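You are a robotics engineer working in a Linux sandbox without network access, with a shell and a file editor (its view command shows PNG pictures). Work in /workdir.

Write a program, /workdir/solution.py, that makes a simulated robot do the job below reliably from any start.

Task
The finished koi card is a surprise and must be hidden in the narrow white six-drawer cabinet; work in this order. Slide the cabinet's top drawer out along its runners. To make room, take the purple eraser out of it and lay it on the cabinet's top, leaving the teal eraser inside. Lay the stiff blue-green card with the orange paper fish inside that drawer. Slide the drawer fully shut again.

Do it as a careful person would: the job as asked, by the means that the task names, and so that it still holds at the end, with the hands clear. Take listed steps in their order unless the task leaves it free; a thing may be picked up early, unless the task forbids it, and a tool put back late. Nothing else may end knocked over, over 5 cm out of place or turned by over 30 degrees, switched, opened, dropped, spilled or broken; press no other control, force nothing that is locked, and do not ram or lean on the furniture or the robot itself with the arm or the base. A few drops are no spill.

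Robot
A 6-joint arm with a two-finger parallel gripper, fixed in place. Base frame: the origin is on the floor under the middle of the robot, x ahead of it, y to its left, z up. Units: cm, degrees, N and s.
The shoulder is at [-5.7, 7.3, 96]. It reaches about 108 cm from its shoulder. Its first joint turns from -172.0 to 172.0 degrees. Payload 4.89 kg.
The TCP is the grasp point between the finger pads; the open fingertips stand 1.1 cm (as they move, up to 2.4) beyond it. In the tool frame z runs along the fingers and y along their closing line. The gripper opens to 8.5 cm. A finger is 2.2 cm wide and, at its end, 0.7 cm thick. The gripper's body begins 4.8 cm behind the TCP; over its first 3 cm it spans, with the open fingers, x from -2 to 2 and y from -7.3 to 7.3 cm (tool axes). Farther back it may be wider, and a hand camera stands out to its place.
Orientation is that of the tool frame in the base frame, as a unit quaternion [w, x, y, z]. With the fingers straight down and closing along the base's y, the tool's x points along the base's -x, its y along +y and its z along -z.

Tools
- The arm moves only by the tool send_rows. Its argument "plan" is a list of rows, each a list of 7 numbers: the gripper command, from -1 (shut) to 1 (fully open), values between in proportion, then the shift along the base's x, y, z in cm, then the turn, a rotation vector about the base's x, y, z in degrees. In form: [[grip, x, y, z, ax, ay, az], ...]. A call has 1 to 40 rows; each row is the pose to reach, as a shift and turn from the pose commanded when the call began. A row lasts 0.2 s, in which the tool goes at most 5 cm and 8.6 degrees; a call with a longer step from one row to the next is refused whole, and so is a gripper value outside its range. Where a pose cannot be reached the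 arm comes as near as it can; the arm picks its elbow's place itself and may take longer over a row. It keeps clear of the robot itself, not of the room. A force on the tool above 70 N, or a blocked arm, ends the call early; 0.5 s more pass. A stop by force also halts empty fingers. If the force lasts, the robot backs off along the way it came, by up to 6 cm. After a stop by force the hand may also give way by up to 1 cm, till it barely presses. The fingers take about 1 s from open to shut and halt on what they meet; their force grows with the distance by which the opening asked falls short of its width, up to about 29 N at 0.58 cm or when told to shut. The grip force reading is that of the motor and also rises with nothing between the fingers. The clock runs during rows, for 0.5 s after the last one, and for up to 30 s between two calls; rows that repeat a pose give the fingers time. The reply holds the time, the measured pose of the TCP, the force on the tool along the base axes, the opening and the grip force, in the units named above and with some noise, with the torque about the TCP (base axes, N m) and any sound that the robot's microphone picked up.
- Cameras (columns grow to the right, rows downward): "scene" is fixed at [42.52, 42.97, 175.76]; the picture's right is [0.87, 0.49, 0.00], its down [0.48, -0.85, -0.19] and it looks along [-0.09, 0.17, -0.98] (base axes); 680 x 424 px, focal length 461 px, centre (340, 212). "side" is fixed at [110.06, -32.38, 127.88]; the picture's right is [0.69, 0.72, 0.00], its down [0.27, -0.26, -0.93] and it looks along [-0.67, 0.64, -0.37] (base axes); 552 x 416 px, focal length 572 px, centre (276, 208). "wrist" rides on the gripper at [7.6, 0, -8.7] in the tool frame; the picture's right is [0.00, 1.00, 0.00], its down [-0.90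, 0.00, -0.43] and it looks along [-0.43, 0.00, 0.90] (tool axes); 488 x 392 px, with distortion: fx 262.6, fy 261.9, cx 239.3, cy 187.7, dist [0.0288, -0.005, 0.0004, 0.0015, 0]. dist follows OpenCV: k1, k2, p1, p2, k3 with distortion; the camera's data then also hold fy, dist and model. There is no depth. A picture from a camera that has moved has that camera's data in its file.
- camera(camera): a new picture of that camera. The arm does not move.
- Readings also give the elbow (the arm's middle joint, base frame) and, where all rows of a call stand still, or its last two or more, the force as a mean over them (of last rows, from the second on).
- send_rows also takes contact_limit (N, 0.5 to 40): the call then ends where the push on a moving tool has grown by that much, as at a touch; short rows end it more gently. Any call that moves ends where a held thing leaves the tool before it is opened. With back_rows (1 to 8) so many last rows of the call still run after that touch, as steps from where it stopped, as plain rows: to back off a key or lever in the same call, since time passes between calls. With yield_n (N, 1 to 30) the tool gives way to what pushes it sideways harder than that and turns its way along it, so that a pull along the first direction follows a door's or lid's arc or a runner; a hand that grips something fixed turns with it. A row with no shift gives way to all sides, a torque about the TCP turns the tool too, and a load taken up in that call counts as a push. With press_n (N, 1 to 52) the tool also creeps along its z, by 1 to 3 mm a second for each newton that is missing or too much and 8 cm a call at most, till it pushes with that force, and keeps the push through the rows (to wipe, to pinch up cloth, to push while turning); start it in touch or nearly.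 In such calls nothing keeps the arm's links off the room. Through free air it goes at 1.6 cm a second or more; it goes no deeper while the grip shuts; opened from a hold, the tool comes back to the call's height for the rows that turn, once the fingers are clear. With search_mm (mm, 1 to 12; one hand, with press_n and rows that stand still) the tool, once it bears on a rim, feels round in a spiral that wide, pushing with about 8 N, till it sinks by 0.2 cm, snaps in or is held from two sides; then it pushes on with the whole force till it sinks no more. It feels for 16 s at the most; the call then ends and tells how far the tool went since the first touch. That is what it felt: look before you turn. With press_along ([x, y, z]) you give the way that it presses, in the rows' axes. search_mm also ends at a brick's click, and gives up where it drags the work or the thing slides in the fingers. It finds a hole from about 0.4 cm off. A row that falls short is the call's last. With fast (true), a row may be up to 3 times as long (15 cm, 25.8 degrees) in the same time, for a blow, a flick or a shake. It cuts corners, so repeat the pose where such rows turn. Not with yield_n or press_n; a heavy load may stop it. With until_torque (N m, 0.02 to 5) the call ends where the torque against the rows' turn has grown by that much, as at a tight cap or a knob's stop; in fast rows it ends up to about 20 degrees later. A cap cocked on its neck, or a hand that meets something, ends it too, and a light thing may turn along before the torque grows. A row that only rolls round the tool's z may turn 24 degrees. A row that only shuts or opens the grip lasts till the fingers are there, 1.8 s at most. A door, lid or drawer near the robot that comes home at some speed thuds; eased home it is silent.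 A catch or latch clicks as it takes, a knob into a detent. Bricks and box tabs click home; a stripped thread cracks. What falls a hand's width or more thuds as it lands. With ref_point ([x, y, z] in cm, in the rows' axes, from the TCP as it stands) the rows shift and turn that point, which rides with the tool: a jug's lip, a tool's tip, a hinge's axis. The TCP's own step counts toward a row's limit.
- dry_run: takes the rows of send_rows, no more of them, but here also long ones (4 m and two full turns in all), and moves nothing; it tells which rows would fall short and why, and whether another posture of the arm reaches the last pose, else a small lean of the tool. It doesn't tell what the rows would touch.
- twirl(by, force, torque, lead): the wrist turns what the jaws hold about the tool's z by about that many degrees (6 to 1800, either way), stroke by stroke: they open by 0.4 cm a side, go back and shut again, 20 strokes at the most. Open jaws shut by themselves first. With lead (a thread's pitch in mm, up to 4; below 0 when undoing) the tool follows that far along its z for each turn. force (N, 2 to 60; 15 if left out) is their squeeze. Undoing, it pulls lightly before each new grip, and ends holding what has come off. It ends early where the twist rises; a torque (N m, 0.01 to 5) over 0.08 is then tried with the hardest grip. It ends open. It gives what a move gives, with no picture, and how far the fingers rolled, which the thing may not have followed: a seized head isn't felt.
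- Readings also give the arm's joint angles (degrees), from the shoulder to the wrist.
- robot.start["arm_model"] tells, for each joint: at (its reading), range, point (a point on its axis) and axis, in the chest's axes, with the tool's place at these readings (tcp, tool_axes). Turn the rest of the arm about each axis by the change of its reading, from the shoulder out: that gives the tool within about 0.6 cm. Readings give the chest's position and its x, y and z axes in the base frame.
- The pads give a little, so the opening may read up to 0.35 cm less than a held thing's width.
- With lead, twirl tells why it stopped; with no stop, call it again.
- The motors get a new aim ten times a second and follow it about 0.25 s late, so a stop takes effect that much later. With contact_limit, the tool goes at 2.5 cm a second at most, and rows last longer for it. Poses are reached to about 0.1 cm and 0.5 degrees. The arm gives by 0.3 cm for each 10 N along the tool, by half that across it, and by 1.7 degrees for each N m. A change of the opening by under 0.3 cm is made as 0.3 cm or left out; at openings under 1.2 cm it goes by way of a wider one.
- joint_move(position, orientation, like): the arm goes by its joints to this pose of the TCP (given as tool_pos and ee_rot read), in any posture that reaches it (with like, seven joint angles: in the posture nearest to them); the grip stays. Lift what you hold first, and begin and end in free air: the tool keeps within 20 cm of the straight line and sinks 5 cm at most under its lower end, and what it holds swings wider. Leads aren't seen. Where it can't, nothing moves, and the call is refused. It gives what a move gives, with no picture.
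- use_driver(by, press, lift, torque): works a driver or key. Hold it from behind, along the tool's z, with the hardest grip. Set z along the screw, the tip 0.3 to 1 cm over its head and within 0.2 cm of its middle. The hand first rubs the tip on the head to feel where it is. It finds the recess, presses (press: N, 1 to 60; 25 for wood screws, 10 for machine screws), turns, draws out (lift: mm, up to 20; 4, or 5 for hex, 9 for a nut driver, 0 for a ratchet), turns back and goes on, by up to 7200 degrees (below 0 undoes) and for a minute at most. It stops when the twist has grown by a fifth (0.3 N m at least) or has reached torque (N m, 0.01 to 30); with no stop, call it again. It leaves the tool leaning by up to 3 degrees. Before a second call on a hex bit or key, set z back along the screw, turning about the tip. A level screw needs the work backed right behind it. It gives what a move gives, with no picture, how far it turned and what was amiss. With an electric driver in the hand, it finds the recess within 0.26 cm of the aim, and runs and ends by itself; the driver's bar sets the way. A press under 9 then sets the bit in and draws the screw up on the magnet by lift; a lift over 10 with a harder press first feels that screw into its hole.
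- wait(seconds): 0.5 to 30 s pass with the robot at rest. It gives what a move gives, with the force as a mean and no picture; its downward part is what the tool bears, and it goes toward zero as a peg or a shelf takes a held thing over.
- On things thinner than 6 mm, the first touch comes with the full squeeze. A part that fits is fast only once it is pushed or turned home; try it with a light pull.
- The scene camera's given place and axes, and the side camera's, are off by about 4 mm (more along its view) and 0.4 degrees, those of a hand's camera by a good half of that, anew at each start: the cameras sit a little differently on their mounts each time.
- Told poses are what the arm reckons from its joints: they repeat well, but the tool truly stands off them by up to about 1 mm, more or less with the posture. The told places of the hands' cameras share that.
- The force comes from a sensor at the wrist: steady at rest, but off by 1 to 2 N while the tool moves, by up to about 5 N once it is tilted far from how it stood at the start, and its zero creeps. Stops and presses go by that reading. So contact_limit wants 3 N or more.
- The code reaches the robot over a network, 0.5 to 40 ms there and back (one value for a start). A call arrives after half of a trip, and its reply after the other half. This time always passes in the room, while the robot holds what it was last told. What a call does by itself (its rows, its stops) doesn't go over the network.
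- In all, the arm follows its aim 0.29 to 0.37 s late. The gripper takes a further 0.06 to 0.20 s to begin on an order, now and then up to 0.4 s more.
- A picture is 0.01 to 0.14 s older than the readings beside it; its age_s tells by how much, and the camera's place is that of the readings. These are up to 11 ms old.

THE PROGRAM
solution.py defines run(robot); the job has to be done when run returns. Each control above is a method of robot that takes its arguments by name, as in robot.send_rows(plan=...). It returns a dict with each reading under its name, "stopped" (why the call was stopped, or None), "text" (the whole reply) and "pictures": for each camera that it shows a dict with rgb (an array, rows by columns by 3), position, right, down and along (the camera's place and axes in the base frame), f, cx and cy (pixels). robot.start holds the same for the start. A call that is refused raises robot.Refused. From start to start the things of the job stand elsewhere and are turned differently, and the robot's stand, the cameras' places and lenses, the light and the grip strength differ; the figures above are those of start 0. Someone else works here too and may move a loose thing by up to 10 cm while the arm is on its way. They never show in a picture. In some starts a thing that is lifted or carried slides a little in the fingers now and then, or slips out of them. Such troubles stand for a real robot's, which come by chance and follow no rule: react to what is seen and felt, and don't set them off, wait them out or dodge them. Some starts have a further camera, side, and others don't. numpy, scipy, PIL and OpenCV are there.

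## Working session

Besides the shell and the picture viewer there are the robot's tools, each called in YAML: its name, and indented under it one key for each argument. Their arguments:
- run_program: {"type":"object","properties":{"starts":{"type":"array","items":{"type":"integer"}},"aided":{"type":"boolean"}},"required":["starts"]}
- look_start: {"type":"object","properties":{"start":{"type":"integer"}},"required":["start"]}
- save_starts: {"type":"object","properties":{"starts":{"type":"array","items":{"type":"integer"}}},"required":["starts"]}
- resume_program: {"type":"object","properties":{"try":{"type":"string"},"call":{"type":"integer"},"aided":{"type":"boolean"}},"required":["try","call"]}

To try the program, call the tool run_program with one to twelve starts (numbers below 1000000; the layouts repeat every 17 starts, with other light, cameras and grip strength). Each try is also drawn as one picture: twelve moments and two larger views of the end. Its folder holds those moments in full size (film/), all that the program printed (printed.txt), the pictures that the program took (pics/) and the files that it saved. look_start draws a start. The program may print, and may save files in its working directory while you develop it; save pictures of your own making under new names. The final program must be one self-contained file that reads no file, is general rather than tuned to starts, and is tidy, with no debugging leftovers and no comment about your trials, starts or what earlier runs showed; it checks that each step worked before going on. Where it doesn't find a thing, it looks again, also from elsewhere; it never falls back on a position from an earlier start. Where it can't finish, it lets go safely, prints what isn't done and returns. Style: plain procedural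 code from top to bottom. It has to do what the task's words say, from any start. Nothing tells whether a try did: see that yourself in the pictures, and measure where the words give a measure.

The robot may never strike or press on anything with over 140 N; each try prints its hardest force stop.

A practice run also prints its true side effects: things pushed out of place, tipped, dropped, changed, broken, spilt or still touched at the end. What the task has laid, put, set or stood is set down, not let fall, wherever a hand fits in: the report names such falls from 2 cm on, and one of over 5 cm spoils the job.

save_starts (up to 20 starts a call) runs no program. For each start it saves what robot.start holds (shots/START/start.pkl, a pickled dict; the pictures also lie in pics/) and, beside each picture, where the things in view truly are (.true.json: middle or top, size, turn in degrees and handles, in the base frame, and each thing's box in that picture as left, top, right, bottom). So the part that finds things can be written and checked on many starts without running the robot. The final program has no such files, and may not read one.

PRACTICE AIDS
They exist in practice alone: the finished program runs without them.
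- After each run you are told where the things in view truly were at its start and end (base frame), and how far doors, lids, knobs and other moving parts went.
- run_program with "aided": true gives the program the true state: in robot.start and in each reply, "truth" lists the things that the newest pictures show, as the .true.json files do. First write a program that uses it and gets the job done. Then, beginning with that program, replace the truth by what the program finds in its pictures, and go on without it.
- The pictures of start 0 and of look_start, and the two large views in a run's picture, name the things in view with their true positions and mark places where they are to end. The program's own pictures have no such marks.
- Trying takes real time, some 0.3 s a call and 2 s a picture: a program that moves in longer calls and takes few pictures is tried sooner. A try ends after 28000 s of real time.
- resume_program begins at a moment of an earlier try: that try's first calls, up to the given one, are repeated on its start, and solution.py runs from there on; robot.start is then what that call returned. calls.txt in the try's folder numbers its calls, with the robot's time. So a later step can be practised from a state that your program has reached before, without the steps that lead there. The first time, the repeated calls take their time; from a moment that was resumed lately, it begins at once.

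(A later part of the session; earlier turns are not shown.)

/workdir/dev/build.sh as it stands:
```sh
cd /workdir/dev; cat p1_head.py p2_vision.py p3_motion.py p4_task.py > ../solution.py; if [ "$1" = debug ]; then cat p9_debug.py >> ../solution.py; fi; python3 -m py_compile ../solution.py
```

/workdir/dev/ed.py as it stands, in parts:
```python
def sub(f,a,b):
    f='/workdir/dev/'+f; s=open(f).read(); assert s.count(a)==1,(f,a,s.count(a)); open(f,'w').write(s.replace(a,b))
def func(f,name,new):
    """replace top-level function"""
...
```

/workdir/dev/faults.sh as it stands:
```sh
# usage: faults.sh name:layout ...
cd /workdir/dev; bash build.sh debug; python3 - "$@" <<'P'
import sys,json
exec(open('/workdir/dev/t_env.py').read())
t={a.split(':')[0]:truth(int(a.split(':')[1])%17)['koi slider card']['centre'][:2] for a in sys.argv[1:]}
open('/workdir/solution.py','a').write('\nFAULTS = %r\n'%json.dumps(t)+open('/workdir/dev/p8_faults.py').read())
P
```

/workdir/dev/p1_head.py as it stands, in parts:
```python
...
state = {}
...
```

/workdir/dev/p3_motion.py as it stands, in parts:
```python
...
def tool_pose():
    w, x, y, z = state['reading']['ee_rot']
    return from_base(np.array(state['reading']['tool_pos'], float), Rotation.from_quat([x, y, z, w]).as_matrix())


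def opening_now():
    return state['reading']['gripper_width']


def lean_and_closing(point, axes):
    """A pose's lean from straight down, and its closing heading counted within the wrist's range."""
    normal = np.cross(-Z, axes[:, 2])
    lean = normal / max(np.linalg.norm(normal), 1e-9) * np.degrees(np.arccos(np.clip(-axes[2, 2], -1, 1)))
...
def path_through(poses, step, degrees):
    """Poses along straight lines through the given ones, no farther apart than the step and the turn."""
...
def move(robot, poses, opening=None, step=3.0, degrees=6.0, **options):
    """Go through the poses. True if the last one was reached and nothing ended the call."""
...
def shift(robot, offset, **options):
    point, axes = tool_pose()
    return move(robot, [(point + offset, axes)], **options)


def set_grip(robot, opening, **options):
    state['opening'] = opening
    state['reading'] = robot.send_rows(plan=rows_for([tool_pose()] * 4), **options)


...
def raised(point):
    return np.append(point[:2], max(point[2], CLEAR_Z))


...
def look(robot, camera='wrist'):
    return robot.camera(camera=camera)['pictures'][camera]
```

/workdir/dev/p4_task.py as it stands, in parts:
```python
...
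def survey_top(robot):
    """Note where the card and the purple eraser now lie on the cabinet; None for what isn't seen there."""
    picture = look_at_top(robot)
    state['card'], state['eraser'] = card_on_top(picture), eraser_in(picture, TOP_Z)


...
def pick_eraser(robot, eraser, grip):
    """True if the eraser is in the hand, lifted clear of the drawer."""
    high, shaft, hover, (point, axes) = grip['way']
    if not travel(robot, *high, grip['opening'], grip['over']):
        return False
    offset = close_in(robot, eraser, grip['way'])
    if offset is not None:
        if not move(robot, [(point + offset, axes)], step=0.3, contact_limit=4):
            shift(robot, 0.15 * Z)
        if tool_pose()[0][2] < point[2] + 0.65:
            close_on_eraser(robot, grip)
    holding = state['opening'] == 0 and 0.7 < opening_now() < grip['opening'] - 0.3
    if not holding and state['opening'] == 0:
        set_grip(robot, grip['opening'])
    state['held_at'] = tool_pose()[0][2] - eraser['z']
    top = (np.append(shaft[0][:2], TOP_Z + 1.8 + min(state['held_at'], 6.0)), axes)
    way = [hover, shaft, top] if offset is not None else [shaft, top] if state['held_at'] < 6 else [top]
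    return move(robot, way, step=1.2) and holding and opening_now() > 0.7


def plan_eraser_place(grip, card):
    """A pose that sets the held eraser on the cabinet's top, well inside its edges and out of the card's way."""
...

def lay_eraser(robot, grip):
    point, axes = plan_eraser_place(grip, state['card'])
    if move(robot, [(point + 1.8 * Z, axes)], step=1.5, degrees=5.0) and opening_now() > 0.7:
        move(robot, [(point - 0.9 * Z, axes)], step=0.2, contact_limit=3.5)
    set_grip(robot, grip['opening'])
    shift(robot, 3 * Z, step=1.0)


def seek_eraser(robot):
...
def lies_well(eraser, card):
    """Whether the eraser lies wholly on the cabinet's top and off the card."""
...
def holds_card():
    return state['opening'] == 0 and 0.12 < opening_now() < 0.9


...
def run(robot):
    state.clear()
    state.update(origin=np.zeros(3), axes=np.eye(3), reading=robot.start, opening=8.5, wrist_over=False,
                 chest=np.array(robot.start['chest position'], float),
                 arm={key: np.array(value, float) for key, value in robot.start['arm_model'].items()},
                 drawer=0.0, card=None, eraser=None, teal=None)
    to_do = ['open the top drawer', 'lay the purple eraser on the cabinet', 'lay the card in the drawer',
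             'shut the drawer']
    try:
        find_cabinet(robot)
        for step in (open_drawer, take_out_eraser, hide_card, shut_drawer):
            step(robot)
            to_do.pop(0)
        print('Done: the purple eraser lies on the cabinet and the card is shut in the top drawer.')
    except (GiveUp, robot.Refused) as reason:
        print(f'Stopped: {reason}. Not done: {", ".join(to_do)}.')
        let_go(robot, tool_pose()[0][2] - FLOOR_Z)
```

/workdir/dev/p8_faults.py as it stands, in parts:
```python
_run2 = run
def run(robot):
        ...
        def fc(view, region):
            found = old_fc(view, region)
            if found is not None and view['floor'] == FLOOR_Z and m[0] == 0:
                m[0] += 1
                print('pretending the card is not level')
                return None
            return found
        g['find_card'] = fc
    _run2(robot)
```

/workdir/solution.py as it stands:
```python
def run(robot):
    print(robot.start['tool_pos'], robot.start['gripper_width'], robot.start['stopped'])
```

```bash
cd /workdir && bash dev/build.sh && md5sum solution.py dev/final_v1.py && ls runs/030_start3005 runs/030_start3005/film runs/022_start3005/film | paste -sd' '; paste <(sed -n 24,44p runs/022_start3005/calls.txt) <(sed -n 24,44p runs/030_start3005/calls.txt); python3 - <<'P'
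from PIL import Image
a=Image.open('/workdir/runs/022_start3005/film.png').crop((0,0,1280,600)); b=Image.open('/workdir/runs/030_start3005/film.png').crop((0,0,1280,600))
s=Image.new('RGB',(1280,1210),'red'); s.paste(a,(0,0)); s.paste(b,(0,610)); s.save('/workdir/dev/compare_3005.png')
P
```

```text
06b36078531f588592b084b1e77c3d6a  solution.py
06b36078531f588592b084b1e77c3d6a  dev/final_v1.py
runs/022_start3005/film: 00_0s.png 01_12s.png 02_33s.png 03_55s.png 04_74s.png 05_92s.png 06_107s.png 07_136s.png 08_164s.png 09_208s.png 10_234s.png 11_269s.png  runs/030_start3005: calls.txt film film.png printed.txt solution.py  runs/030_start3005/film: 00_72s.png 01_81s.png 02_94s.png 03_102s.png 04_109s.png 05_115s.png 06_129s.png 07_137s.png 08_147s.png 09_157s.png 10_179s.png 11_188s.png
24 68.0 s camera	24 68.0 s camera
25 70.3 s send_rows	25 70.3 s send_rows
26 72.4 s send_rows	26 72.4 s send_rows
27 74.0 s send_rows	27 76.0 s send_rows
28 79.1 s send_rows	28 81.1 s send_rows
29 79.1 s camera	29 81.1 s camera
30 79.3 s dry_run	30 81.3 s dry_run
31 85.2 s send_rows	31 87.2 s send_rows
32 87.2 s send_rows	32 89.2 s send_rows
33 91.9 s send_rows	33 94.0 s send_rows
34 92.0 s camera	34 94.0 s camera
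35 94.3 s send_rows	35 96.3 s send_rows
36 96.5 s send_rows	36 98.8 s send_rows
37 100.2 s send_rows	37 102.4 s send_rows
38 106.7 s send_rows	38 108.9 s send_rows
39 109.6 s send_rows	39 112.5 s send_rows
40 111.6 s send_rows	40 114.8 s send_rows
41 113.1 s send_rows	41 116.2 s send_rows
42 118.4 s send_rows	42 117.5 s send_rows
43 118.4 s camera	43 117.5 s camera
44 121.8 s send_rows	44 120.0 s send_rows
```

View /workdir/dev/compare_3005.png

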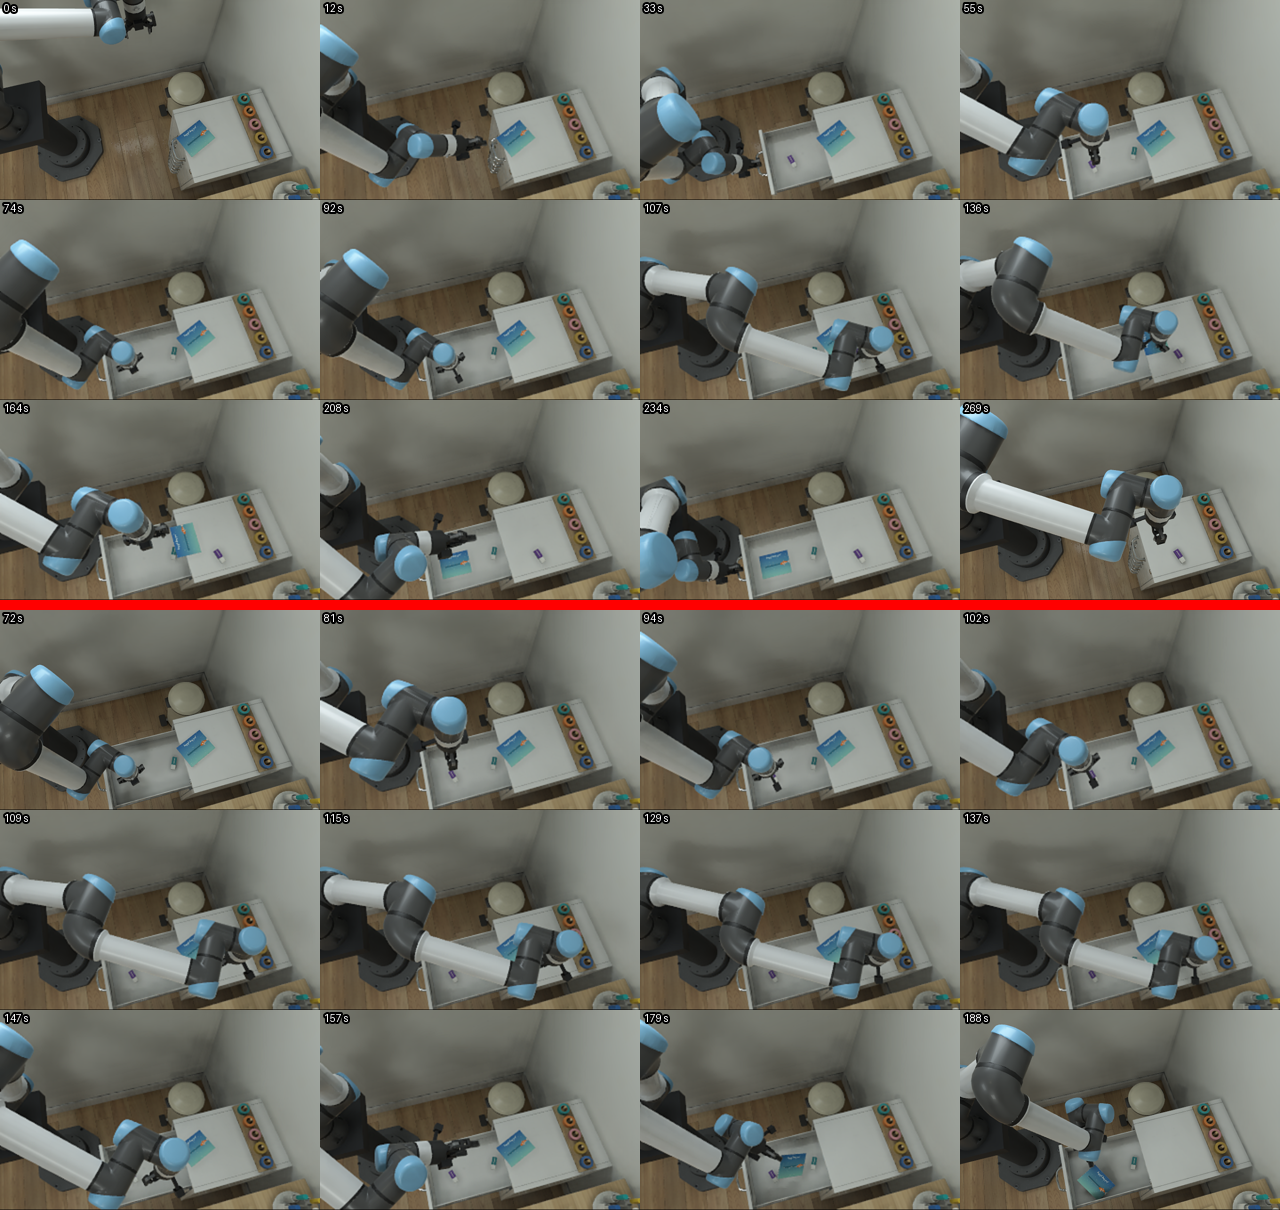

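```bash
cd /workdir && cat dev/ed.py && sed -n 60,72p runs/026_start41001/calls.txt | paste -sd' ' && cat dev/p1_head.py dev/p2_vision.py dev/p3_motion.py dev/p4_task.py > solution.py && cat >> solution.py <<'P'


def run(robot):
    from PIL import Image
    state.update(origin=np.array([37.0, 92.1 - 22.5, 0]), axes=np.eye(3), reading=robot.start, opening=0.0, wrist_over=True,
                 chest=np.array([0.01, 0, 96.02]), arm={k: np.array(v, float) for k, v in robot.start['arm_model'].items()} if 'arm_model' in robot.start else None,
                 drawer=36.3, card=None, eraser=None, teal=None)
    global arm_heading
    arm_heading = lambda p: -40.0
    s, l = tool_pose()
    print(s, opening_now())
    def rows(plan): state['reading'] = robot.send_rows(plan=plan); print(state['reading']['stopped'], tool_pose()[0], opening_now())
    rows([[-1, 0, -k * 0.9, min(k * 0.7, 7), -k * 2.0, 0, 0] for k in range(1, 23)])
    z = state['axes'] @ tool_pose()[1][:, 2]
    sign = -1 if state['reading']['joint angles'][6] > 0 else 1
    for _ in range(2): rows([[-1, 0, 0, 0, *(z * 6.0 * k * sign)] for k in range(1, 16)])
    Image.fromarray(look(robot, 'scene')['rgb']).save('under_scene.png')
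    rows([[-1, 0, 0, -k * 0.8, 0, 0, 0] for k in range(1, 7)])
    rows([[1, 0, 0, 0, 0, 0, 0]] * 6)
    rows([[1, 0, -k * 0.3, k * 1.0, 0, 0, 0] for k in range(1, 16)])
    rows([[1, -k * 1.0, 0, 0, 0, 0, 0] for k in range(1, 20)])
    Image.fromarray(look(robot, 'scene')['rgb']).save('under_scene2.png')
P
```

```text
def sub(f,a,b):
    f='/workdir/dev/'+f; s=open(f).read(); assert s.count(a)==1,(f,a,s.count(a)); open(f,'w').write(s.replace(a,b))
def func(f,name,new):
    """replace top-level function"""
    import re
    f='/workdir/dev/'+f; s=open(f).read()
    m=re.search(r'^def '+name+r'\(.*?(?=^\S|\Z)(?<=\n)',s,re.S|re.M)
    i=s.index('def '+name+'(') if not m else m.start()
    rest=s[i:]; lines=rest.split('\n'); n=1
    while n<len(lines) and (lines[n]=='' or lines[n][0] in ' )'): n+=1
    while lines[n-1]=='': n-=1
    old='\n'.join(lines[:n])
    open(f,'w').write(s[:i]+new.strip('\n')+s[i+len(old):])
60 146.2 s camera 61 149.3 s send_rows 62 153.1 s send_rows 63 155.2 s send_rows 64 157.2 s send_rows 65 165.7 s send_rows 66 170.5 s send_rows 67 177.6 s send_rows 68 180.0 s send_rows 69 181.8 s send_rows 70 183.9 s send_rows 71 188.5 s send_rows 72 190.4 s send_rows
```

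resume_program:
  try: "026_start41001"
  call: 64

```text
start 41001: the program ran to its end; ended at 183 s after 9 calls; force stops 0; side effects: slider card was dropped, not set down; koi slider card was let fall 11 cm into its place; picture: runs/034_start41001/film.png
truly, at the start (base frame, cm): top paper cabinet drawer middle [37.0, 82.9, 62.6], slid to 0.0 (shut 0.0, open 36.5); paper cabinet top top [37.0, 92.1, 72.0], turned 0.0 degrees; koi slider card middle [40.8, 81.5, 72.2], turned 67.0 degrees
truly, at the end (base frame, cm): top paper cabinet drawer middle [37.0, 46.8, 62.6], slid to 36.13 (shut 0.0, open 36.5); eraser middle [29.9, 85.6, 72.6], turned 165.0 degrees; paper cabinet top top [37.0, 92.1, 72.0], turned 0.0 degrees; koi slider card middle [38.6, 46.7, 60.3], turned -178.0 degrees; top paper cabinet drawer inside top [37.0, 55.1, 59.9], turned 0.0 degrees; paper koi middle [42.7, 47.2, 60.1], slid to 0.06 (shut 0.0, open 8.6); eraser middle [38.6, 65.9, 60.5], turned -25.0 degrees
truly, parts that move: top paper cabinet drawer slides from 0 (shut) to 365 (open) mm: 0 at the start, 0 to 361.3 on the way, 361.3 at the end; paper koi slides from 0 (shut) to 86 (open) mm: 0 at the start, 0 to 0.6 on the way, 0.6 at the end; stamp platform lid turns from -1 (shut) to 105 (open) degrees: 105 at the start, 105 to 105 on the way, 105 at the end; second paper cabinet drawer slides from 0 (shut) to 365 (open) mm: 0 at the start, 0 to 0 on the way, 0 at the end; third paper cabinet drawer slides from 0 (shut) to 365 (open) mm: 0 at the start, 0 to 0 on the way, 0 at the end; fourth paper cabinet drawer slides from 0 (shut) to 365 (open) mm: 0 at the start, 0 to 0 on the way, 0 at the end
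[ 1.61 -3.13 73.71] 0.36
None [  1.59 -22.96  80.74] 0.36
None [  1.62 -22.96  80.72] 0.36
None [  1.58 -22.9   80.69] 0.36
None [  1.62 -22.95  75.89] 0.36
None [  1.61 -22.95  75.9 ] 8.48
None [  1.61 -27.5   90.93] 8.48
None [-17.35 -27.4   90.88] 8.48
```

```bash
cd /workdir && bash dev/build.sh && python3 - <<'P'
from PIL import Image
a,b=(Image.open(f'/workdir/runs/034_start41001/{n}.png') for n in ('under_scene','under_scene2'))
s=Image.new('RGB',(a.width*2,a.height)); s.paste(a,(0,0)); s.paste(b,(a.width,0)); s.save('dev/under.png')
P
```

```text
(no output)
```

View /workdir/dev/under.png

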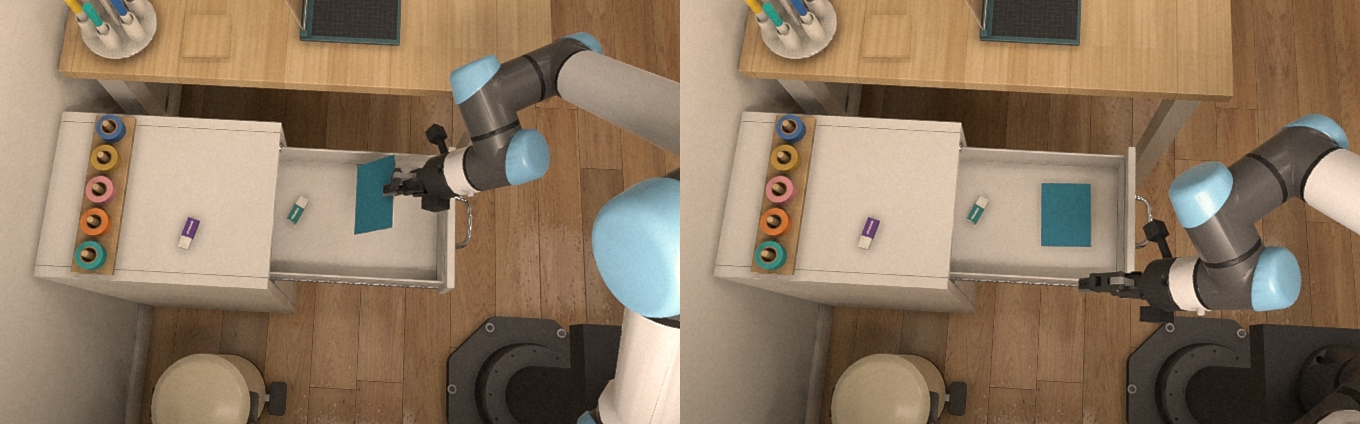

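```bash
cd /workdir/dev && python3 - <<'P'
from ed import *
func('p3_motion.py','let_go','''
def let_go(robot):
    """Lower whatever is held till it touches, open the fingers and draw the hand back and up."""
    if holding():
        shift(robot, (FLOOR_Z - tool_pose()[0][2]) * Z, step=0.3, contact_limit=3.5)
        set_grip(robot, min(opening_now() + 2.5, 8.5))
        shift(robot, -3.5 * tool_pose()[1][:, 2], step=0.5, contact_limit=8)
    point, axes = tool_pose()
    move(robot, [(raised(point), axes)], step=1.0, contact_limit=10)
''')
sub('p3_motion.py','''    return state['reading']['gripper_width']
''','''    return state['reading']['gripper_width']


def holding():
    return state['opening'] == 0 and opening_now() > 0.12
''')
sub('p4_task.py','''    holding = state['opening'] == 0 and 0.7 < opening_now() < grip['opening'] - 0.3
    if not holding and state['opening'] == 0:
''','''    if state['opening'] == 0 and not 0.7 < opening_now() < grip['opening'] - 0.3:
''')
sub('p4_task.py','''    return move(robot, way, step=1.2) and holding and opening_now() > 0.7
''','''    lifted = move(robot, way, step=1.2)
    if not lifted and not holding():
        move(robot, [shaft, top] if tool_pose()[0][2] < shaft[0][2] + 0.5 else [top], step=1.2)
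    return lifted and holding()
''')
func('p4_task.py','lay_eraser','''
def lay_eraser(robot, grip):
    point, axes = plan_eraser_place(grip, state['card'])
    if move(robot, [(point + 1.8 * Z, axes)], step=1.5, degrees=5.0) and holding():
        move(robot, [(point - 0.9 * Z, axes)], step=0.2, contact_limit=3.5)
        set_grip(robot, grip['opening'])
        shift(robot, 3 * Z, step=1.0)
''')
sub('p4_task.py','''            lay_eraser(robot, grip)
            survey_top(robot)
            if lies_well(state['eraser'], state['card']):
                return
''','''            lay_eraser(robot, grip)
        if holding():
            let_go(robot)
        survey_top(robot)
        if lies_well(state['eraser'], state['card']):
            return
''')
sub('p4_task.py',"""    return state['opening'] == 0 and 0.12 < opening_now() < 0.9""","""    return holding() and opening_now() < 0.9""")
sub('p4_task.py',"let_go(robot, tool_pose()[0][2] - FLOOR_Z)","let_go(robot)")
s=open('p8_faults.py').read()
s=s.replace("    _run2(robot)","""    if fault in ('lift_stop', 'carry_stop', 'lost_low'):
        import sys
        old_move = g['move']; done = [False]
        def mv(robot, poses, *a, **k):
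            caller = sys._getframe(1).f_code.co_name
            if not done[0] and holding() and caller == ('lay_eraser' if fault == 'carry_stop' else 'pick_eraser'):
                done[0] = True
                path = path_through([tool_pose()] + list(poses), 0.5, 2)
                old_move(robot, path[:6] if fault == 'lost_low' else path[len(path) // 3:len(path) // 3 + 1] if fault == 'carry_stop' else list(poses), step=1.2)
                if fault == 'lost_low':
                    set_grip(robot, 3.4); old_move(robot, path[8:9]); set_grip(robot, 0.0)
                print('interrupted at', tool_pose()[0].round(1), opening_now())
                return False
            return old_move(robot, poses, *a, **k)
        g['move'] = mv
    _run2(robot)""")
open('p8_faults.py','w').write(s)
P
bash faults.sh lift_stop:2 carry_stop:7 lost_low:6 && grep -n "let_go\|holding()" ../solution.py | head -20
```

```text
501:def holding():
607:def let_go(robot):
609:    if holding():
907:    if not lifted and not holding():
909:    return lifted and holding()
938:    if move(robot, [(point + 1.8 * Z, axes)], step=1.5, degrees=5.0) and holding():
981:        if holding():
982:            let_go(robot)
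1121:    return holding() and opening_now() < 0.9
1292:        let_go(robot)
1399:            if not done[0] and holding() and caller == ('lay_eraser' if fault == 'carry_stop' else 'pick_eraser'):
```

run_program:
  starts: [2,7,6]
  aided: true

```text
start 2: the program ran to its end; ended at 324 s after 114 calls; force stops 0; side effects: none; picture: runs/035_start2/film.png
truly, at the start (base frame, cm): top paper cabinet drawer middle [37.0, 82.9, 62.6], slid to 0.0 (shut 0.0, open 36.5); paper cabinet top top [37.0, 92.1, 72.0], turned 0.0 degrees; koi slider card middle [42.7, 75.4, 72.2], turned 96.0 degrees
truly, at the end (base frame, cm): top paper cabinet drawer middle [37.0, 82.9, 62.6], slid to -0.0 (shut 0.0, open 36.5); eraser middle [33.7, 87.6, 72.6], turned -176.0 degrees; paper cabinet top top [37.0, 92.1, 72.0], turned 0.0 degrees; koi slider card middle [35.7, 88.3, 60.1], turned 118.0 degrees; plywood square middle [69.0, 85.0, 78.2], turned 3.0 degrees; tape roll middle [37.0, 103.0, 74.3], turned 0.0 degrees; tape roll middle [30.6, 103.0, 74.3], turned 0.0 degrees; tape roll middle [43.4, 103.0, 74.3], turned 0.0 degrees; stamp platform lid middle [77.5, 68.4, 89.4], turned to 105.0 degrees (shut -1.0, open 105.0); paper koi middle [37.2, 84.9, 60.4], slid to 0.4 (shut 0.0, open 8.6); marker cap middle [67.6, 98.3, 91.2], turned 0.0 degrees; tape stand middle [37.0, 103.0, 74.7], turned 0.0 degrees; tape roll middle [24.2, 103.0, 74.3], turned 0.0 degrees; tape roll middle [49.8, 103.0, 74.3], turned 0.0 degrees; marker cap middle [65.2, 102.5, 91.2], turned 0.0 degrees; marker middle [67.6, 98.3, 85.8], turned 0.0 degrees
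truly, parts that move: top paper cabinet drawer slides from 0 (shut) to 365 (open) mm: 0 at the start, 0 to 362.2 on the way, -0 at the end; paper koi slides from 0 (shut) to 86 (open) mm: 0 at the start, 0 to 4 on the way, 4 at the end; stamp platform lid turns from -1 (shut) to 105 (open) degrees: 105 at the start, 105 to 105 on the way, 105 at the end; second paper cabinet drawer slides from 0 (shut) to 365 (open) mm: 0 at the start, 0 to 0 on the way, 0 at the end; third paper cabinet drawer slides from 0 (shut) to 365 (open) mm: 0 at the start, 0 to 0 on the way, 0 at the end; fourth paper cabinet drawer slides from 0 (shut) to 365 (open) mm: 0 at the start, 0 to 0 on the way, 0 at the end
fault lift_stop
interrupted at [  7.7 -22.9  76.7] 2.21
Done: the purple eraser lies on the cabinet and the card is shut in the top drawer.

start 7: the program ran to its end; ended at 370 s after 138 calls; force stops 0; side effects: none; picture: runs/035_start7/film.png
truly, at the start (base frame, cm): top paper cabinet drawer middle [27.0, 82.9, 62.6], slid to 0.0 (shut 0.0, open 36.5); paper cabinet top top [27.0, 92.1, 72.0], turned 0.0 degrees; koi slider card middle [36.7, 77.6, 72.2], turned -117.0 degrees
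truly, at the end (base frame, cm): top paper cabinet drawer middle [27.0, 82.9, 62.6], slid to -0.0 (shut 0.0, open 36.5); eraser middle [26.0, 87.7, 72.6], turned 141.0 degrees; paper cabinet top top [27.0, 92.1, 72.0], turned 0.0 degrees; koi slider card middle [33.5, 82.9, 60.1], turned 90.0 degrees; paper koi middle [33.2, 78.8, 60.4], slid to 0.0 (shut 0.0, open 8.6); plywood square middle [59.0, 85.0, 78.2], turned 3.0 degrees; tape roll middle [27.0, 103.0, 74.3], turned 0.0 degrees; tape roll middle [33.4, 103.0, 74.3], turned 0.0 degrees; tape roll middle [20.6, 103.0, 74.3], turned 0.0 degrees; stamp platform lid middle [67.5, 68.4, 89.4], turned to 105.0 degrees (shut -1.0, open 105.0); marker cap middle [57.6, 98.3, 91.2], turned 0.0 degrees; tape stand middle [27.0, 103.0, 74.7], turned 0.0 degrees; tape roll middle [39.8, 103.0, 74.3], turned 0.0 degrees; tape roll middle [14.2, 103.0, 74.3], turned 0.0 degrees; marker cap middle [55.2, 102.5, 91.2], turned 0.0 degrees; marker middle [57.6, 98.3, 85.8], turned 0.0 degrees
truly, parts that move: top paper cabinet drawer slides from 0 (shut) to 365 (open) mm: 0 at the start, 0 to 362.4 on the way, -0 at the end; paper koi slides from 0 (shut) to 86 (open) mm: 0 at the start, 0 to 0 on the way, 0 at the end; stamp platform lid turns from -1 (shut) to 105 (open) degrees: 105 at the start, 105 to 105 on the way, 105 at the end; second paper cabinet drawer slides from 0 (shut) to 365 (open) mm: 0 at the start, 0 to 0 on the way, 0 at the end; third paper cabinet drawer slides from 0 (shut) to 365 (open) mm: 0 at the start, 0 to 0 on the way, 0 at the end; fourth paper cabinet drawer slides from 0 (shut) to 365 (open) mm: 0 at the start, 0 to 0 on the way, 0 at the end
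fault carry_stop
interrupted at [  2.7 -11.3  76.5] 2.2
Done: the purple eraser lies on the cabinet and the card is shut in the top drawer.

start 6: the program ran to its end; ended at 338 s after 135 calls; force stops 0; side effects: none; picture: runs/035_start6/film.png
truly, at the start (base frame, cm): top paper cabinet drawer middle [81.3, 36.0, 62.6], slid to 0.0 (shut 0.0, open 36.5); paper cabinet top top [87.8, 42.5, 72.0], turned -45.0 degrees; koi slider card middle [79.5, 29.3, 72.2], turned -107.0 degrees; paper koi middle [81.1, 33.2, 72.5], slid to 0.0 (shut 0.0, open 8.6)
truly, at the end (base frame, cm): top paper cabinet drawer middle [81.3, 36.0, 62.6], slid to 0.0 (shut 0.0, open 36.5); eraser middle [80.5, 42.4, 72.6], turned -147.0 degrees; paper cabinet top top [87.8, 42.5, 72.0], turned -45.0 degrees; koi slider card middle [82.4, 33.5, 60.1], turned -135.0 degrees; plywood square middle [105.4, 14.8, 78.2], turned -42.0 degrees; tape roll middle [95.5, 50.2, 74.3], turned -45.0 degrees; stamp platform lid middle [99.6, -2.9, 89.4], turned to 105.0 degrees (shut -1.0, open 105.0); tape roll middle [100.0, 45.7, 74.3], turned -45.0 degrees; tape roll middle [90.9, 54.7, 74.3], turned -45.0 degrees; marker cap middle [113.8, 25.3, 91.2], turned -45.0 degrees; tape stand middle [95.5, 50.2, 74.7], turned -45.0 degrees; tape roll middle [104.5, 41.2, 74.3], turned -45.0 degrees; marker cap middle [115.0, 29.9, 91.2], turned -45.0 degrees; tape roll middle [86.4, 59.3, 74.3], turned -45.0 degrees; marker middle [113.8, 25.3, 85.8], turned -45.0 degrees
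truly, parts that move: top paper cabinet drawer slides from 0 (shut) to 365 (open) mm: 0 at the start, 0 to 362.3 on the way, 0 at the end; paper koi slides from 0 (shut) to 86 (open) mm: 0 at the start, 0 to 0.5 on the way, 0.5 at the end; stamp platform lid turns from -1 (shut) to 105 (open) degrees: 105 at the start, 105 to 105 on the way, 105 at the end; second paper cabinet drawer slides from 0 (shut) to 365 (open) mm: 0 at the start, 0 to 0 on the way, 0 at the end; third paper cabinet drawer slides from 0 (shut) to 365 (open) mm: 0 at the start, 0 to 0 on the way, 0 at the end; fourth paper cabinet drawer slides from 0 (shut) to 365 (open) mm: 0 at the start, 0 to 0 on the way, 0 at the end
fault lost_low
interrupted at [-4.1 -2.6 64. ] 0.0
Done: the purple eraser lies on the cabinet and the card is shut in the top drawer.
```

```bash
cd /workdir && for s in 2 7 6; do echo "== $s"; grep -n "let_go\|STOP\|pick_eraser\|lay_eraser" runs/035_start$s/log.txt | grep -v "slide_drawer\|drag_card" | sed 's/<take_out[a-z_]*//; s/^[0-9]*: *//' | cut -c1-150 | head -30; done
```

```text
== 2
21 send mv<travel<pick_eraser t63 p(7.9,-22.86,83.97) F(-1,-0,1.6) w4.65 g0
22 send mv<close_in<pick_eraser t65 p(7.8,-22.90,74.09) F(-1,-0,1.5) w4.65 g0
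23 send mv<close_in<pick_eraser t70 p(7.8,-22.86,64.49) F(-1,-0,1.3) w4.65 g0
24 came close_in<pick_eraser era(9.7,-23.4,60.5,168,t0) koi(5.8,5.9,72.2,96,t0)
25 send mv<pick_eraser t72 p(9.1,-23.20,62.81) F(-1,-1,1.5) w4.65 g0
26 send set_grip<close_on_eraser<pick_eraser<take_ou t74 p(9.1,-23.20,62.81) F(-1,-0,1.8) w2.21 g22
27 send mv<pick_eraser t78 p(7.7,-22.92,76.71) F(-1,-0,0.4) w2.21 g22 era(8.4,-23.0,74.4,169,t0)
28 send mv<shift<let_go t86 p(7.8,-22.93,65.49) F(-1,-0,1.3) w2.21 g22 era(8.4,-23.0,63.0,169,t0)
29 send mv<shift<let_go t89 p(7.8,-22.89,62.96) F(-1,-0,2.1) w2.21 g22 STOP 11: touch era(8.4,-23.0,60.5,169,t0)
30 send set_grip<let_go t91 p(7.8,-22.89,62.96) F(-1,0,1.4) w4.72 g0
31 send mv<shift<let_go t93 p(5.8,-22.51,65.76) F(-1,-0,0.4) w4.72 g0
32 send mv<let_go t102 p(5.7,-22.51,84.00) F(-1,-0,0.6) w4.72 g0
38 send mv<travel<pick_eraser t116 p(8.5,-22.84,83.95) F(-0,-0,0.6) w4.59 g0
39 send mv<close_in<pick_eraser t117 p(8.5,-22.87,73.98) F(-0,-0,0.9) w4.59 g0
40 send mv<close_in<pick_eraser t122 p(8.5,-22.84,64.43) F(-0,-0,0.5) w4.59 g0 era(6.6,-29.4,60.5,169,t0)
41 came close_in<pick_eraser era(6.6,-29.4,60.5,169,t0) koi(5.8,5.9,72.2,96,t0) era(3.3,-3.7,60.5,-25,t0)
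42 send mv<pick_eraser t126 p(8.5,-22.76,78.33) F(-0,-0,-0.2) w4.59 g0
48 send mv<travel<pick_eraser t142 p(2.6,-27.73,84.02) F(-1,-1,1.1) w4.59 g0
49 send mv<close_in<pick_eraser t144 p(2.5,-27.74,74.02) F(-2,-0,1.4) w4.59 g0
50 send mv<close_in<pick_eraser t148 p(2.6,-27.73,64.38) F(-2,-1,1.1) w4.59 g0
51 came close_in<pick_eraser era(6.6,-29.4,60.5,169,t0) koi(5.8,5.9,72.2,96,t0)
52 send mv<pick_eraser t151 p(4.2,-28.61,62.68) F(-2,-1,1.1) w4.59 g0
53 send mv<close_on_eraser<pick_eraser t153 p(4.2,-28.61,62.69) F(-2,-1,1.0) w2.9 g0
54 send set_grip<close_on_eraser<pick_eraser<take_ou t155 p(4.2,-28.61,62.70) F(-2,-1,1.5) w2.21 g22 era(6.6,-29.7,60.5,154,t0)
55 send mv<pick_eraser t158 p(2.6,-27.67,76.55) F(-1,-1,0.5) w2.21 g22 era(5.0,-28.8,74.3,154,t0)
56 send mv<lay_eraser t166 p(-5.8,17.92,76.61) F(-1,0,1.1) w2.21 g22 era(-3.1,18.1,74.4,-175,t0)
57 send mv<lay_eraser t169 p(-5.8,17.95,74.79) F(-0,1,2.2) w2.21 g22 STOP 12: touch era(-3.1,18.1,72.6,-176,t0)
58 send set_grip<lay_eraser t171 p(-5.8,17.95,74.79) F(-1,1,1.6) w4.59 g0
59 send mv<shift<lay_eraser t172 p(-5.9,17.96,77.76) F(-1,0,0.9) w4.59 g0
95 send mv<lay_card<hide_card t258 p(-3.6,-20.99,78.11) F(0,1,1.3) w0.0 g18 STOP 9: the held thing left the tool koi(-1.2,-17.4,60.1,118,t0)
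== 7
22 send mv<travel<pick_eraser t63 p(-3.8,-25.48,84.35) F(0,0,1.0) w4.64 g0
23 send mv<travel<pick_eraser t64 p(-4.0,-25.53,84.02) F(0,0,0.3) w4.6 g0
24 send mv<close_in<pick_eraser t66 p(-4.0,-25.63,74.01) F(-0,1,0.5) w4.6 g0
25 send mv<close_in<pick_eraser t71 p(-4.0,-25.58,64.37) F(0,0,0.4) w4.6 g0
26 came close_in<pick_eraser era(-4.1,-25.3,60.5,121,t0) koi(9.7,7.9,72.2,-117,t0)
27 send mv<pick_eraser t73 p(-4.0,-25.52,62.57) F(-0,-0,0.2) w4.6 g0
28 send set_grip<close_on_eraser<pick_eraser<take_ou t75 p(-4.0,-25.52,62.57) F(-0,0,0.8) w2.2 g26
29 send mv<pick_eraser t79 p(-4.0,-25.63,76.52) F(0,-0,-0.1) w0.0 g19 STOP 15: the held thing left the tool [heard: thud] era(-3.9,-24.9,60.5,141,t1)
30 send mv<pick_eraser t80 p(-4.0,-25.62,76.52) F(0,-0,0.1) w0.0 g21
37 send mv<travel<pick_eraser t95 p(-3.7,-25.01,83.98) F(-0,0,0.9) w4.6 g0
38 send mv<close_in<pick_eraser t97 p(-3.8,-25.13,73.99) F(-0,0,0.3) w4.6 g0
39 send mv<close_in<pick_eraser t101 p(-3.8,-25.06,64.41) F(-0,0,0.2) w4.6 g0 era(4.3,-26.3,60.5,140,t0)
40 came close_in<pick_eraser era(4.3,-26.3,60.5,140,t0) koi(9.7,7.9,72.2,-117,t0)
41 send mv<pick_eraser t104 p(-3.7,-25.01,62.58) F(-0,-0,0.6) w4.6 g0
42 send set_grip<close_on_eraser<pick_eraser<take_ou t106 p(-3.7,-25.01,62.58) F(-0,-0,0.4) w0.0 g20
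43 send set_grip<pick_eraser t108 p(-3.7,-25.01,62.58) F(-0,-0,0.6) w4.56 g0
44 send mv<pick_eraser t111 p(-3.8,-25.12,76.43) F(-0,-0,0.1) w4.56 g0
50 send mv<travel<pick_eraser t122 p(4.6,-26.53,83.97) F(1,-0,0.8) w4.64 g0
51 send mv<close_in<pick_eraser t124 p(4.5,-26.57,74.01) F(0,0,1.1) w4.64 g0
52 send mv<close_in<pick_eraser t129 p(4.7,-26.56,64.36) F(-0,0,0.9) w4.64 g0
53 came close_in<pick_eraser era(4.3,-26.3,60.5,140,t0) koi(9.7,7.9,72.2,-117,t0)
54 send mv<pick_eraser t131 p(4.6,-26.56,62.55) F(-0,0,0.9) w4.64 g0
55 send set_grip<close_on_eraser<pick_eraser<take_ou t133 p(4.6,-26.56,62.56) F(-0,0,1.1) w2.2 g26
56 send mv<pick_eraser t136 p(4.6,-26.61,76.49) F(-0,-0,0.3) w2.2 g26 era(4.4,-26.3,74.4,140,t0)
57 send mv<lay_eraser t140 p(2.7,-11.25,76.47) F(-0,-0,-0.4) w2.2 g26 era(2.4,-11.0,74.4,140,t0)
58 send mv<shift<let_go t148 p(2.8,-11.21,65.25) F(-0,-0,0.3) w2.2 g26 era(2.4,-10.9,63.2,140,t0)
59 send mv<shift<let_go t151 p(2.7,-11.25,62.56) F(0,0,1.7) w2.2 g26 STOP 11: touch era(2.4,-11.0,60.5,140,t0)
60 send set_grip<let_go t153 p(2.7,-11.25,62.56) F(0,0,1.5) w4.68 g0
61 send mv<shift<let_go t156 p(2.7,-11.21,66.06) F(0,-0,0.5) w4.68 g0
62 send mv<let_go t164 p(2.7,-11.25,84.01) F(-0,0,0.1) w4.68 g0
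== 6
21 send mv<travel<pick_eraser t67 p(-3.5,-8.83,85.62) F(0,0,-0.2) w8.53 g0
22 send mv<travel<pick_eraser t69 p(-4.2,-6.37,83.98) F(-0,0,-0.1) w8.53 g0
23 send mv<close_in<pick_eraser t71 p(-4.2,-6.47,74.02) F(0,1,-0.1) w8.53 g0
24 send mv<close_in<pick_eraser t76 p(-4.2,-6.48,64.00) F(0,1,0.0) w8.53 g0
25 came close_in<pick_eraser era(-4.5,1.0,60.5,-144,t0) koi(3.3,7.4,72.2,-62,t0) era(6.8,2.3,60.5,-25,t0)
26 send mv<close_in<pick_eraser t79 p(-4.1,-0.17,64.13) F(0,-0,-0.4) w8.53 g0
27 came close_in<pick_eraser koi(3.3,7.4,72.2,-62,t0)
28 send mv<pick_eraser t82 p(-4.3,1.05,62.19) F(-0,0,-0.1) w8.53 g0
29 send mv<close_on_eraser<pick_eraser t83 p(-4.3,1.06,62.19) F(0,1,-0.3) w6.52 g0
30 send mv<close_on_eraser<pick_eraser t84 p(-4.2,0.89,62.34) F(-0,0,-0.4) w5.73 g0
31 send mv<close_on_eraser<pick_eraser t85 p(-4.3,0.89,62.45) F(-0,0,-0.4) w4.76 g0
32 send mv<close_on_eraser<pick_eraser t86 p(-4.3,0.75,62.57) F(0,0,-0.4) w3.96 g0
33 send mv<close_on_eraser<pick_eraser t87 p(-4.2,0.70,62.66) F(-0,1,-0.3) w3.28 g0
34 send set_grip<close_on_eraser<pick_eraser<take_ou t89 p(-4.2,0.70,62.69) F(-0,1,0.9) w2.2 g24
35 send mv<pick_eraser t91 p(-4.2,-1.16,64.03) F(0,1,-0.8) w2.2 g24
36 send set_grip<mv<pick_eraser t93 p(-4.2,-1.16,64.02) F(-0,1,-0.4) w3.4 g0
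37 send mv<pick_eraser t94 p(-4.1,-2.59,64.04) F(0,1,-0.3) w3.4 g0
38 send set_grip<mv<pick_eraser t96 p(-4.1,-2.59,64.03) F(0,1,-0.5) w0.0 g19
39 send mv<pick_eraser t100 p(-4.2,-6.52,76.62) F(0,0,-0.5) w0.0 g18
46 send mv<travel<pick_eraser t115 p(-4.0,-8.06,83.99) F(-0,-0,0.5) w4.63 g0
47 send mv<close_in<pick_eraser t117 p(-4.0,-8.02,74.02) F(-0,1,0.4) w4.63 g0
48 send mv<close_in<pick_eraser t122 p(-4.0,-8.06,64.57) F(-0,0,0.5) w4.63 g0 era(-0.4,-8.2,60.5,-86,t0)
49 came close_in<pick_eraser era(-0.4,-8.2,60.5,-86,t0) koi(3.3,7.4,72.2,-62,t0) era(6.8,2.3,60.5,-25,t0)
50 send mv<pick_eraser t125 p(-4.0,-8.10,78.49) F(0,0,-0.2) w4.63 g0
56 send mv<travel<pick_eraser t134 p(-0.2,-7.64,83.98) F(-0,-0,0.9) w4.63 g0
57 send mv<close_in<pick_eraser t136 p(-0.2,-7.81,74.02) F(0,0,0.8) w4.63 g0
58 send mv<close_in<pick_eraser t141 p(-0.2,-7.73,64.37) F(0,-0,1.2) w4.63 g0
59 came close_in<pick_eraser era(-0.4,-8.2,60.5,-86,t0) koi(3.3,7.4,72.2,-62,t0) era(6.8,2.3,60.5,-25,t0)
60 send mv<pick_eraser t143 p(-0.3,-7.74,62.61) F(-0,0,0.4) w4.63 g0
61 send set_grip<close_on_eraser<pick_eraser<take_ou t145 p(-0.3,-7.74,62.59) F(0,-0,0.5) w2.2 g23
```

```bash
cd /workdir && bash dev/build.sh && cp solution.py dev/final_v2.py && md5sum solution.py && diff dev/final_v1.py solution.py | head -80; awk 'length>120' solution.py | wc -l; grep -c -i "truth\|fault\|log\.txt" solution.py; python3 -c "print([s%17 for s in range(52000,52012)])"
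```

```text
af57b8c3e964a6b2c3812f2c3b12d8b3  solution.py
500a501,504
> def holding():
>     return state['opening'] == 0 and opening_now() > 0.12
> 
> 
603,607c607,610
< def let_go(robot, depth=0.0):
<     """Lower whatever is held, by so much at most, till it touches; then open the fingers and draw the hand back."""
<     if state['opening'] == 0:
<         if depth > 0:
<             shift(robot, -depth * Z, step=0.3, contact_limit=3.5)
---
> def let_go(robot):
>     """Lower whatever is held till it touches, open the fingers and draw the hand back and up."""
>     if holding():
>         shift(robot, (FLOOR_Z - tool_pose()[0][2]) * Z, step=0.3, contact_limit=3.5)
898,899c901
<     holding = state['opening'] == 0 and 0.7 < opening_now() < grip['opening'] - 0.3
<     if not holding and state['opening'] == 0:
---
>     if state['opening'] == 0 and not 0.7 < opening_now() < grip['opening'] - 0.3:
904c906,909
<     return move(robot, way, step=1.2) and holding and opening_now() > 0.7
---
>     lifted = move(robot, way, step=1.2)
>     if not lifted and not holding():
>         move(robot, [shaft, top] if tool_pose()[0][2] < shaft[0][2] + 0.5 else [top], step=1.2)
>     return lifted and holding()
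933c938
<     if move(robot, [(point + 1.8 * Z, axes)], step=1.5, degrees=5.0) and opening_now() > 0.7:
---
>     if move(robot, [(point + 1.8 * Z, axes)], step=1.5, degrees=5.0) and holding():
935,936c940,941
<     set_grip(robot, grip['opening'])
<     shift(robot, 3 * Z, step=1.0)
---
>         set_grip(robot, grip['opening'])
>         shift(robot, 3 * Z, step=1.0)
976,978c981,985
<             survey_top(robot)
<             if lies_well(state['eraser'], state['card']):
<                 return
---
>         if holding():
>             let_go(robot)
>         survey_top(robot)
>         if lies_well(state['eraser'], state['card']):
>             return
1114c1121
<     return state['opening'] == 0 and 0.12 < opening_now() < 0.9
---
>     return holding() and opening_now() < 0.9
1285c1292
<         let_go(robot, tool_pose()[0][2] - FLOOR_Z)
---
>         let_go(robot)
0
1
[14, 15, 16, 0, 1, 2, 3, 4, 5, 6, 7, 8]
```

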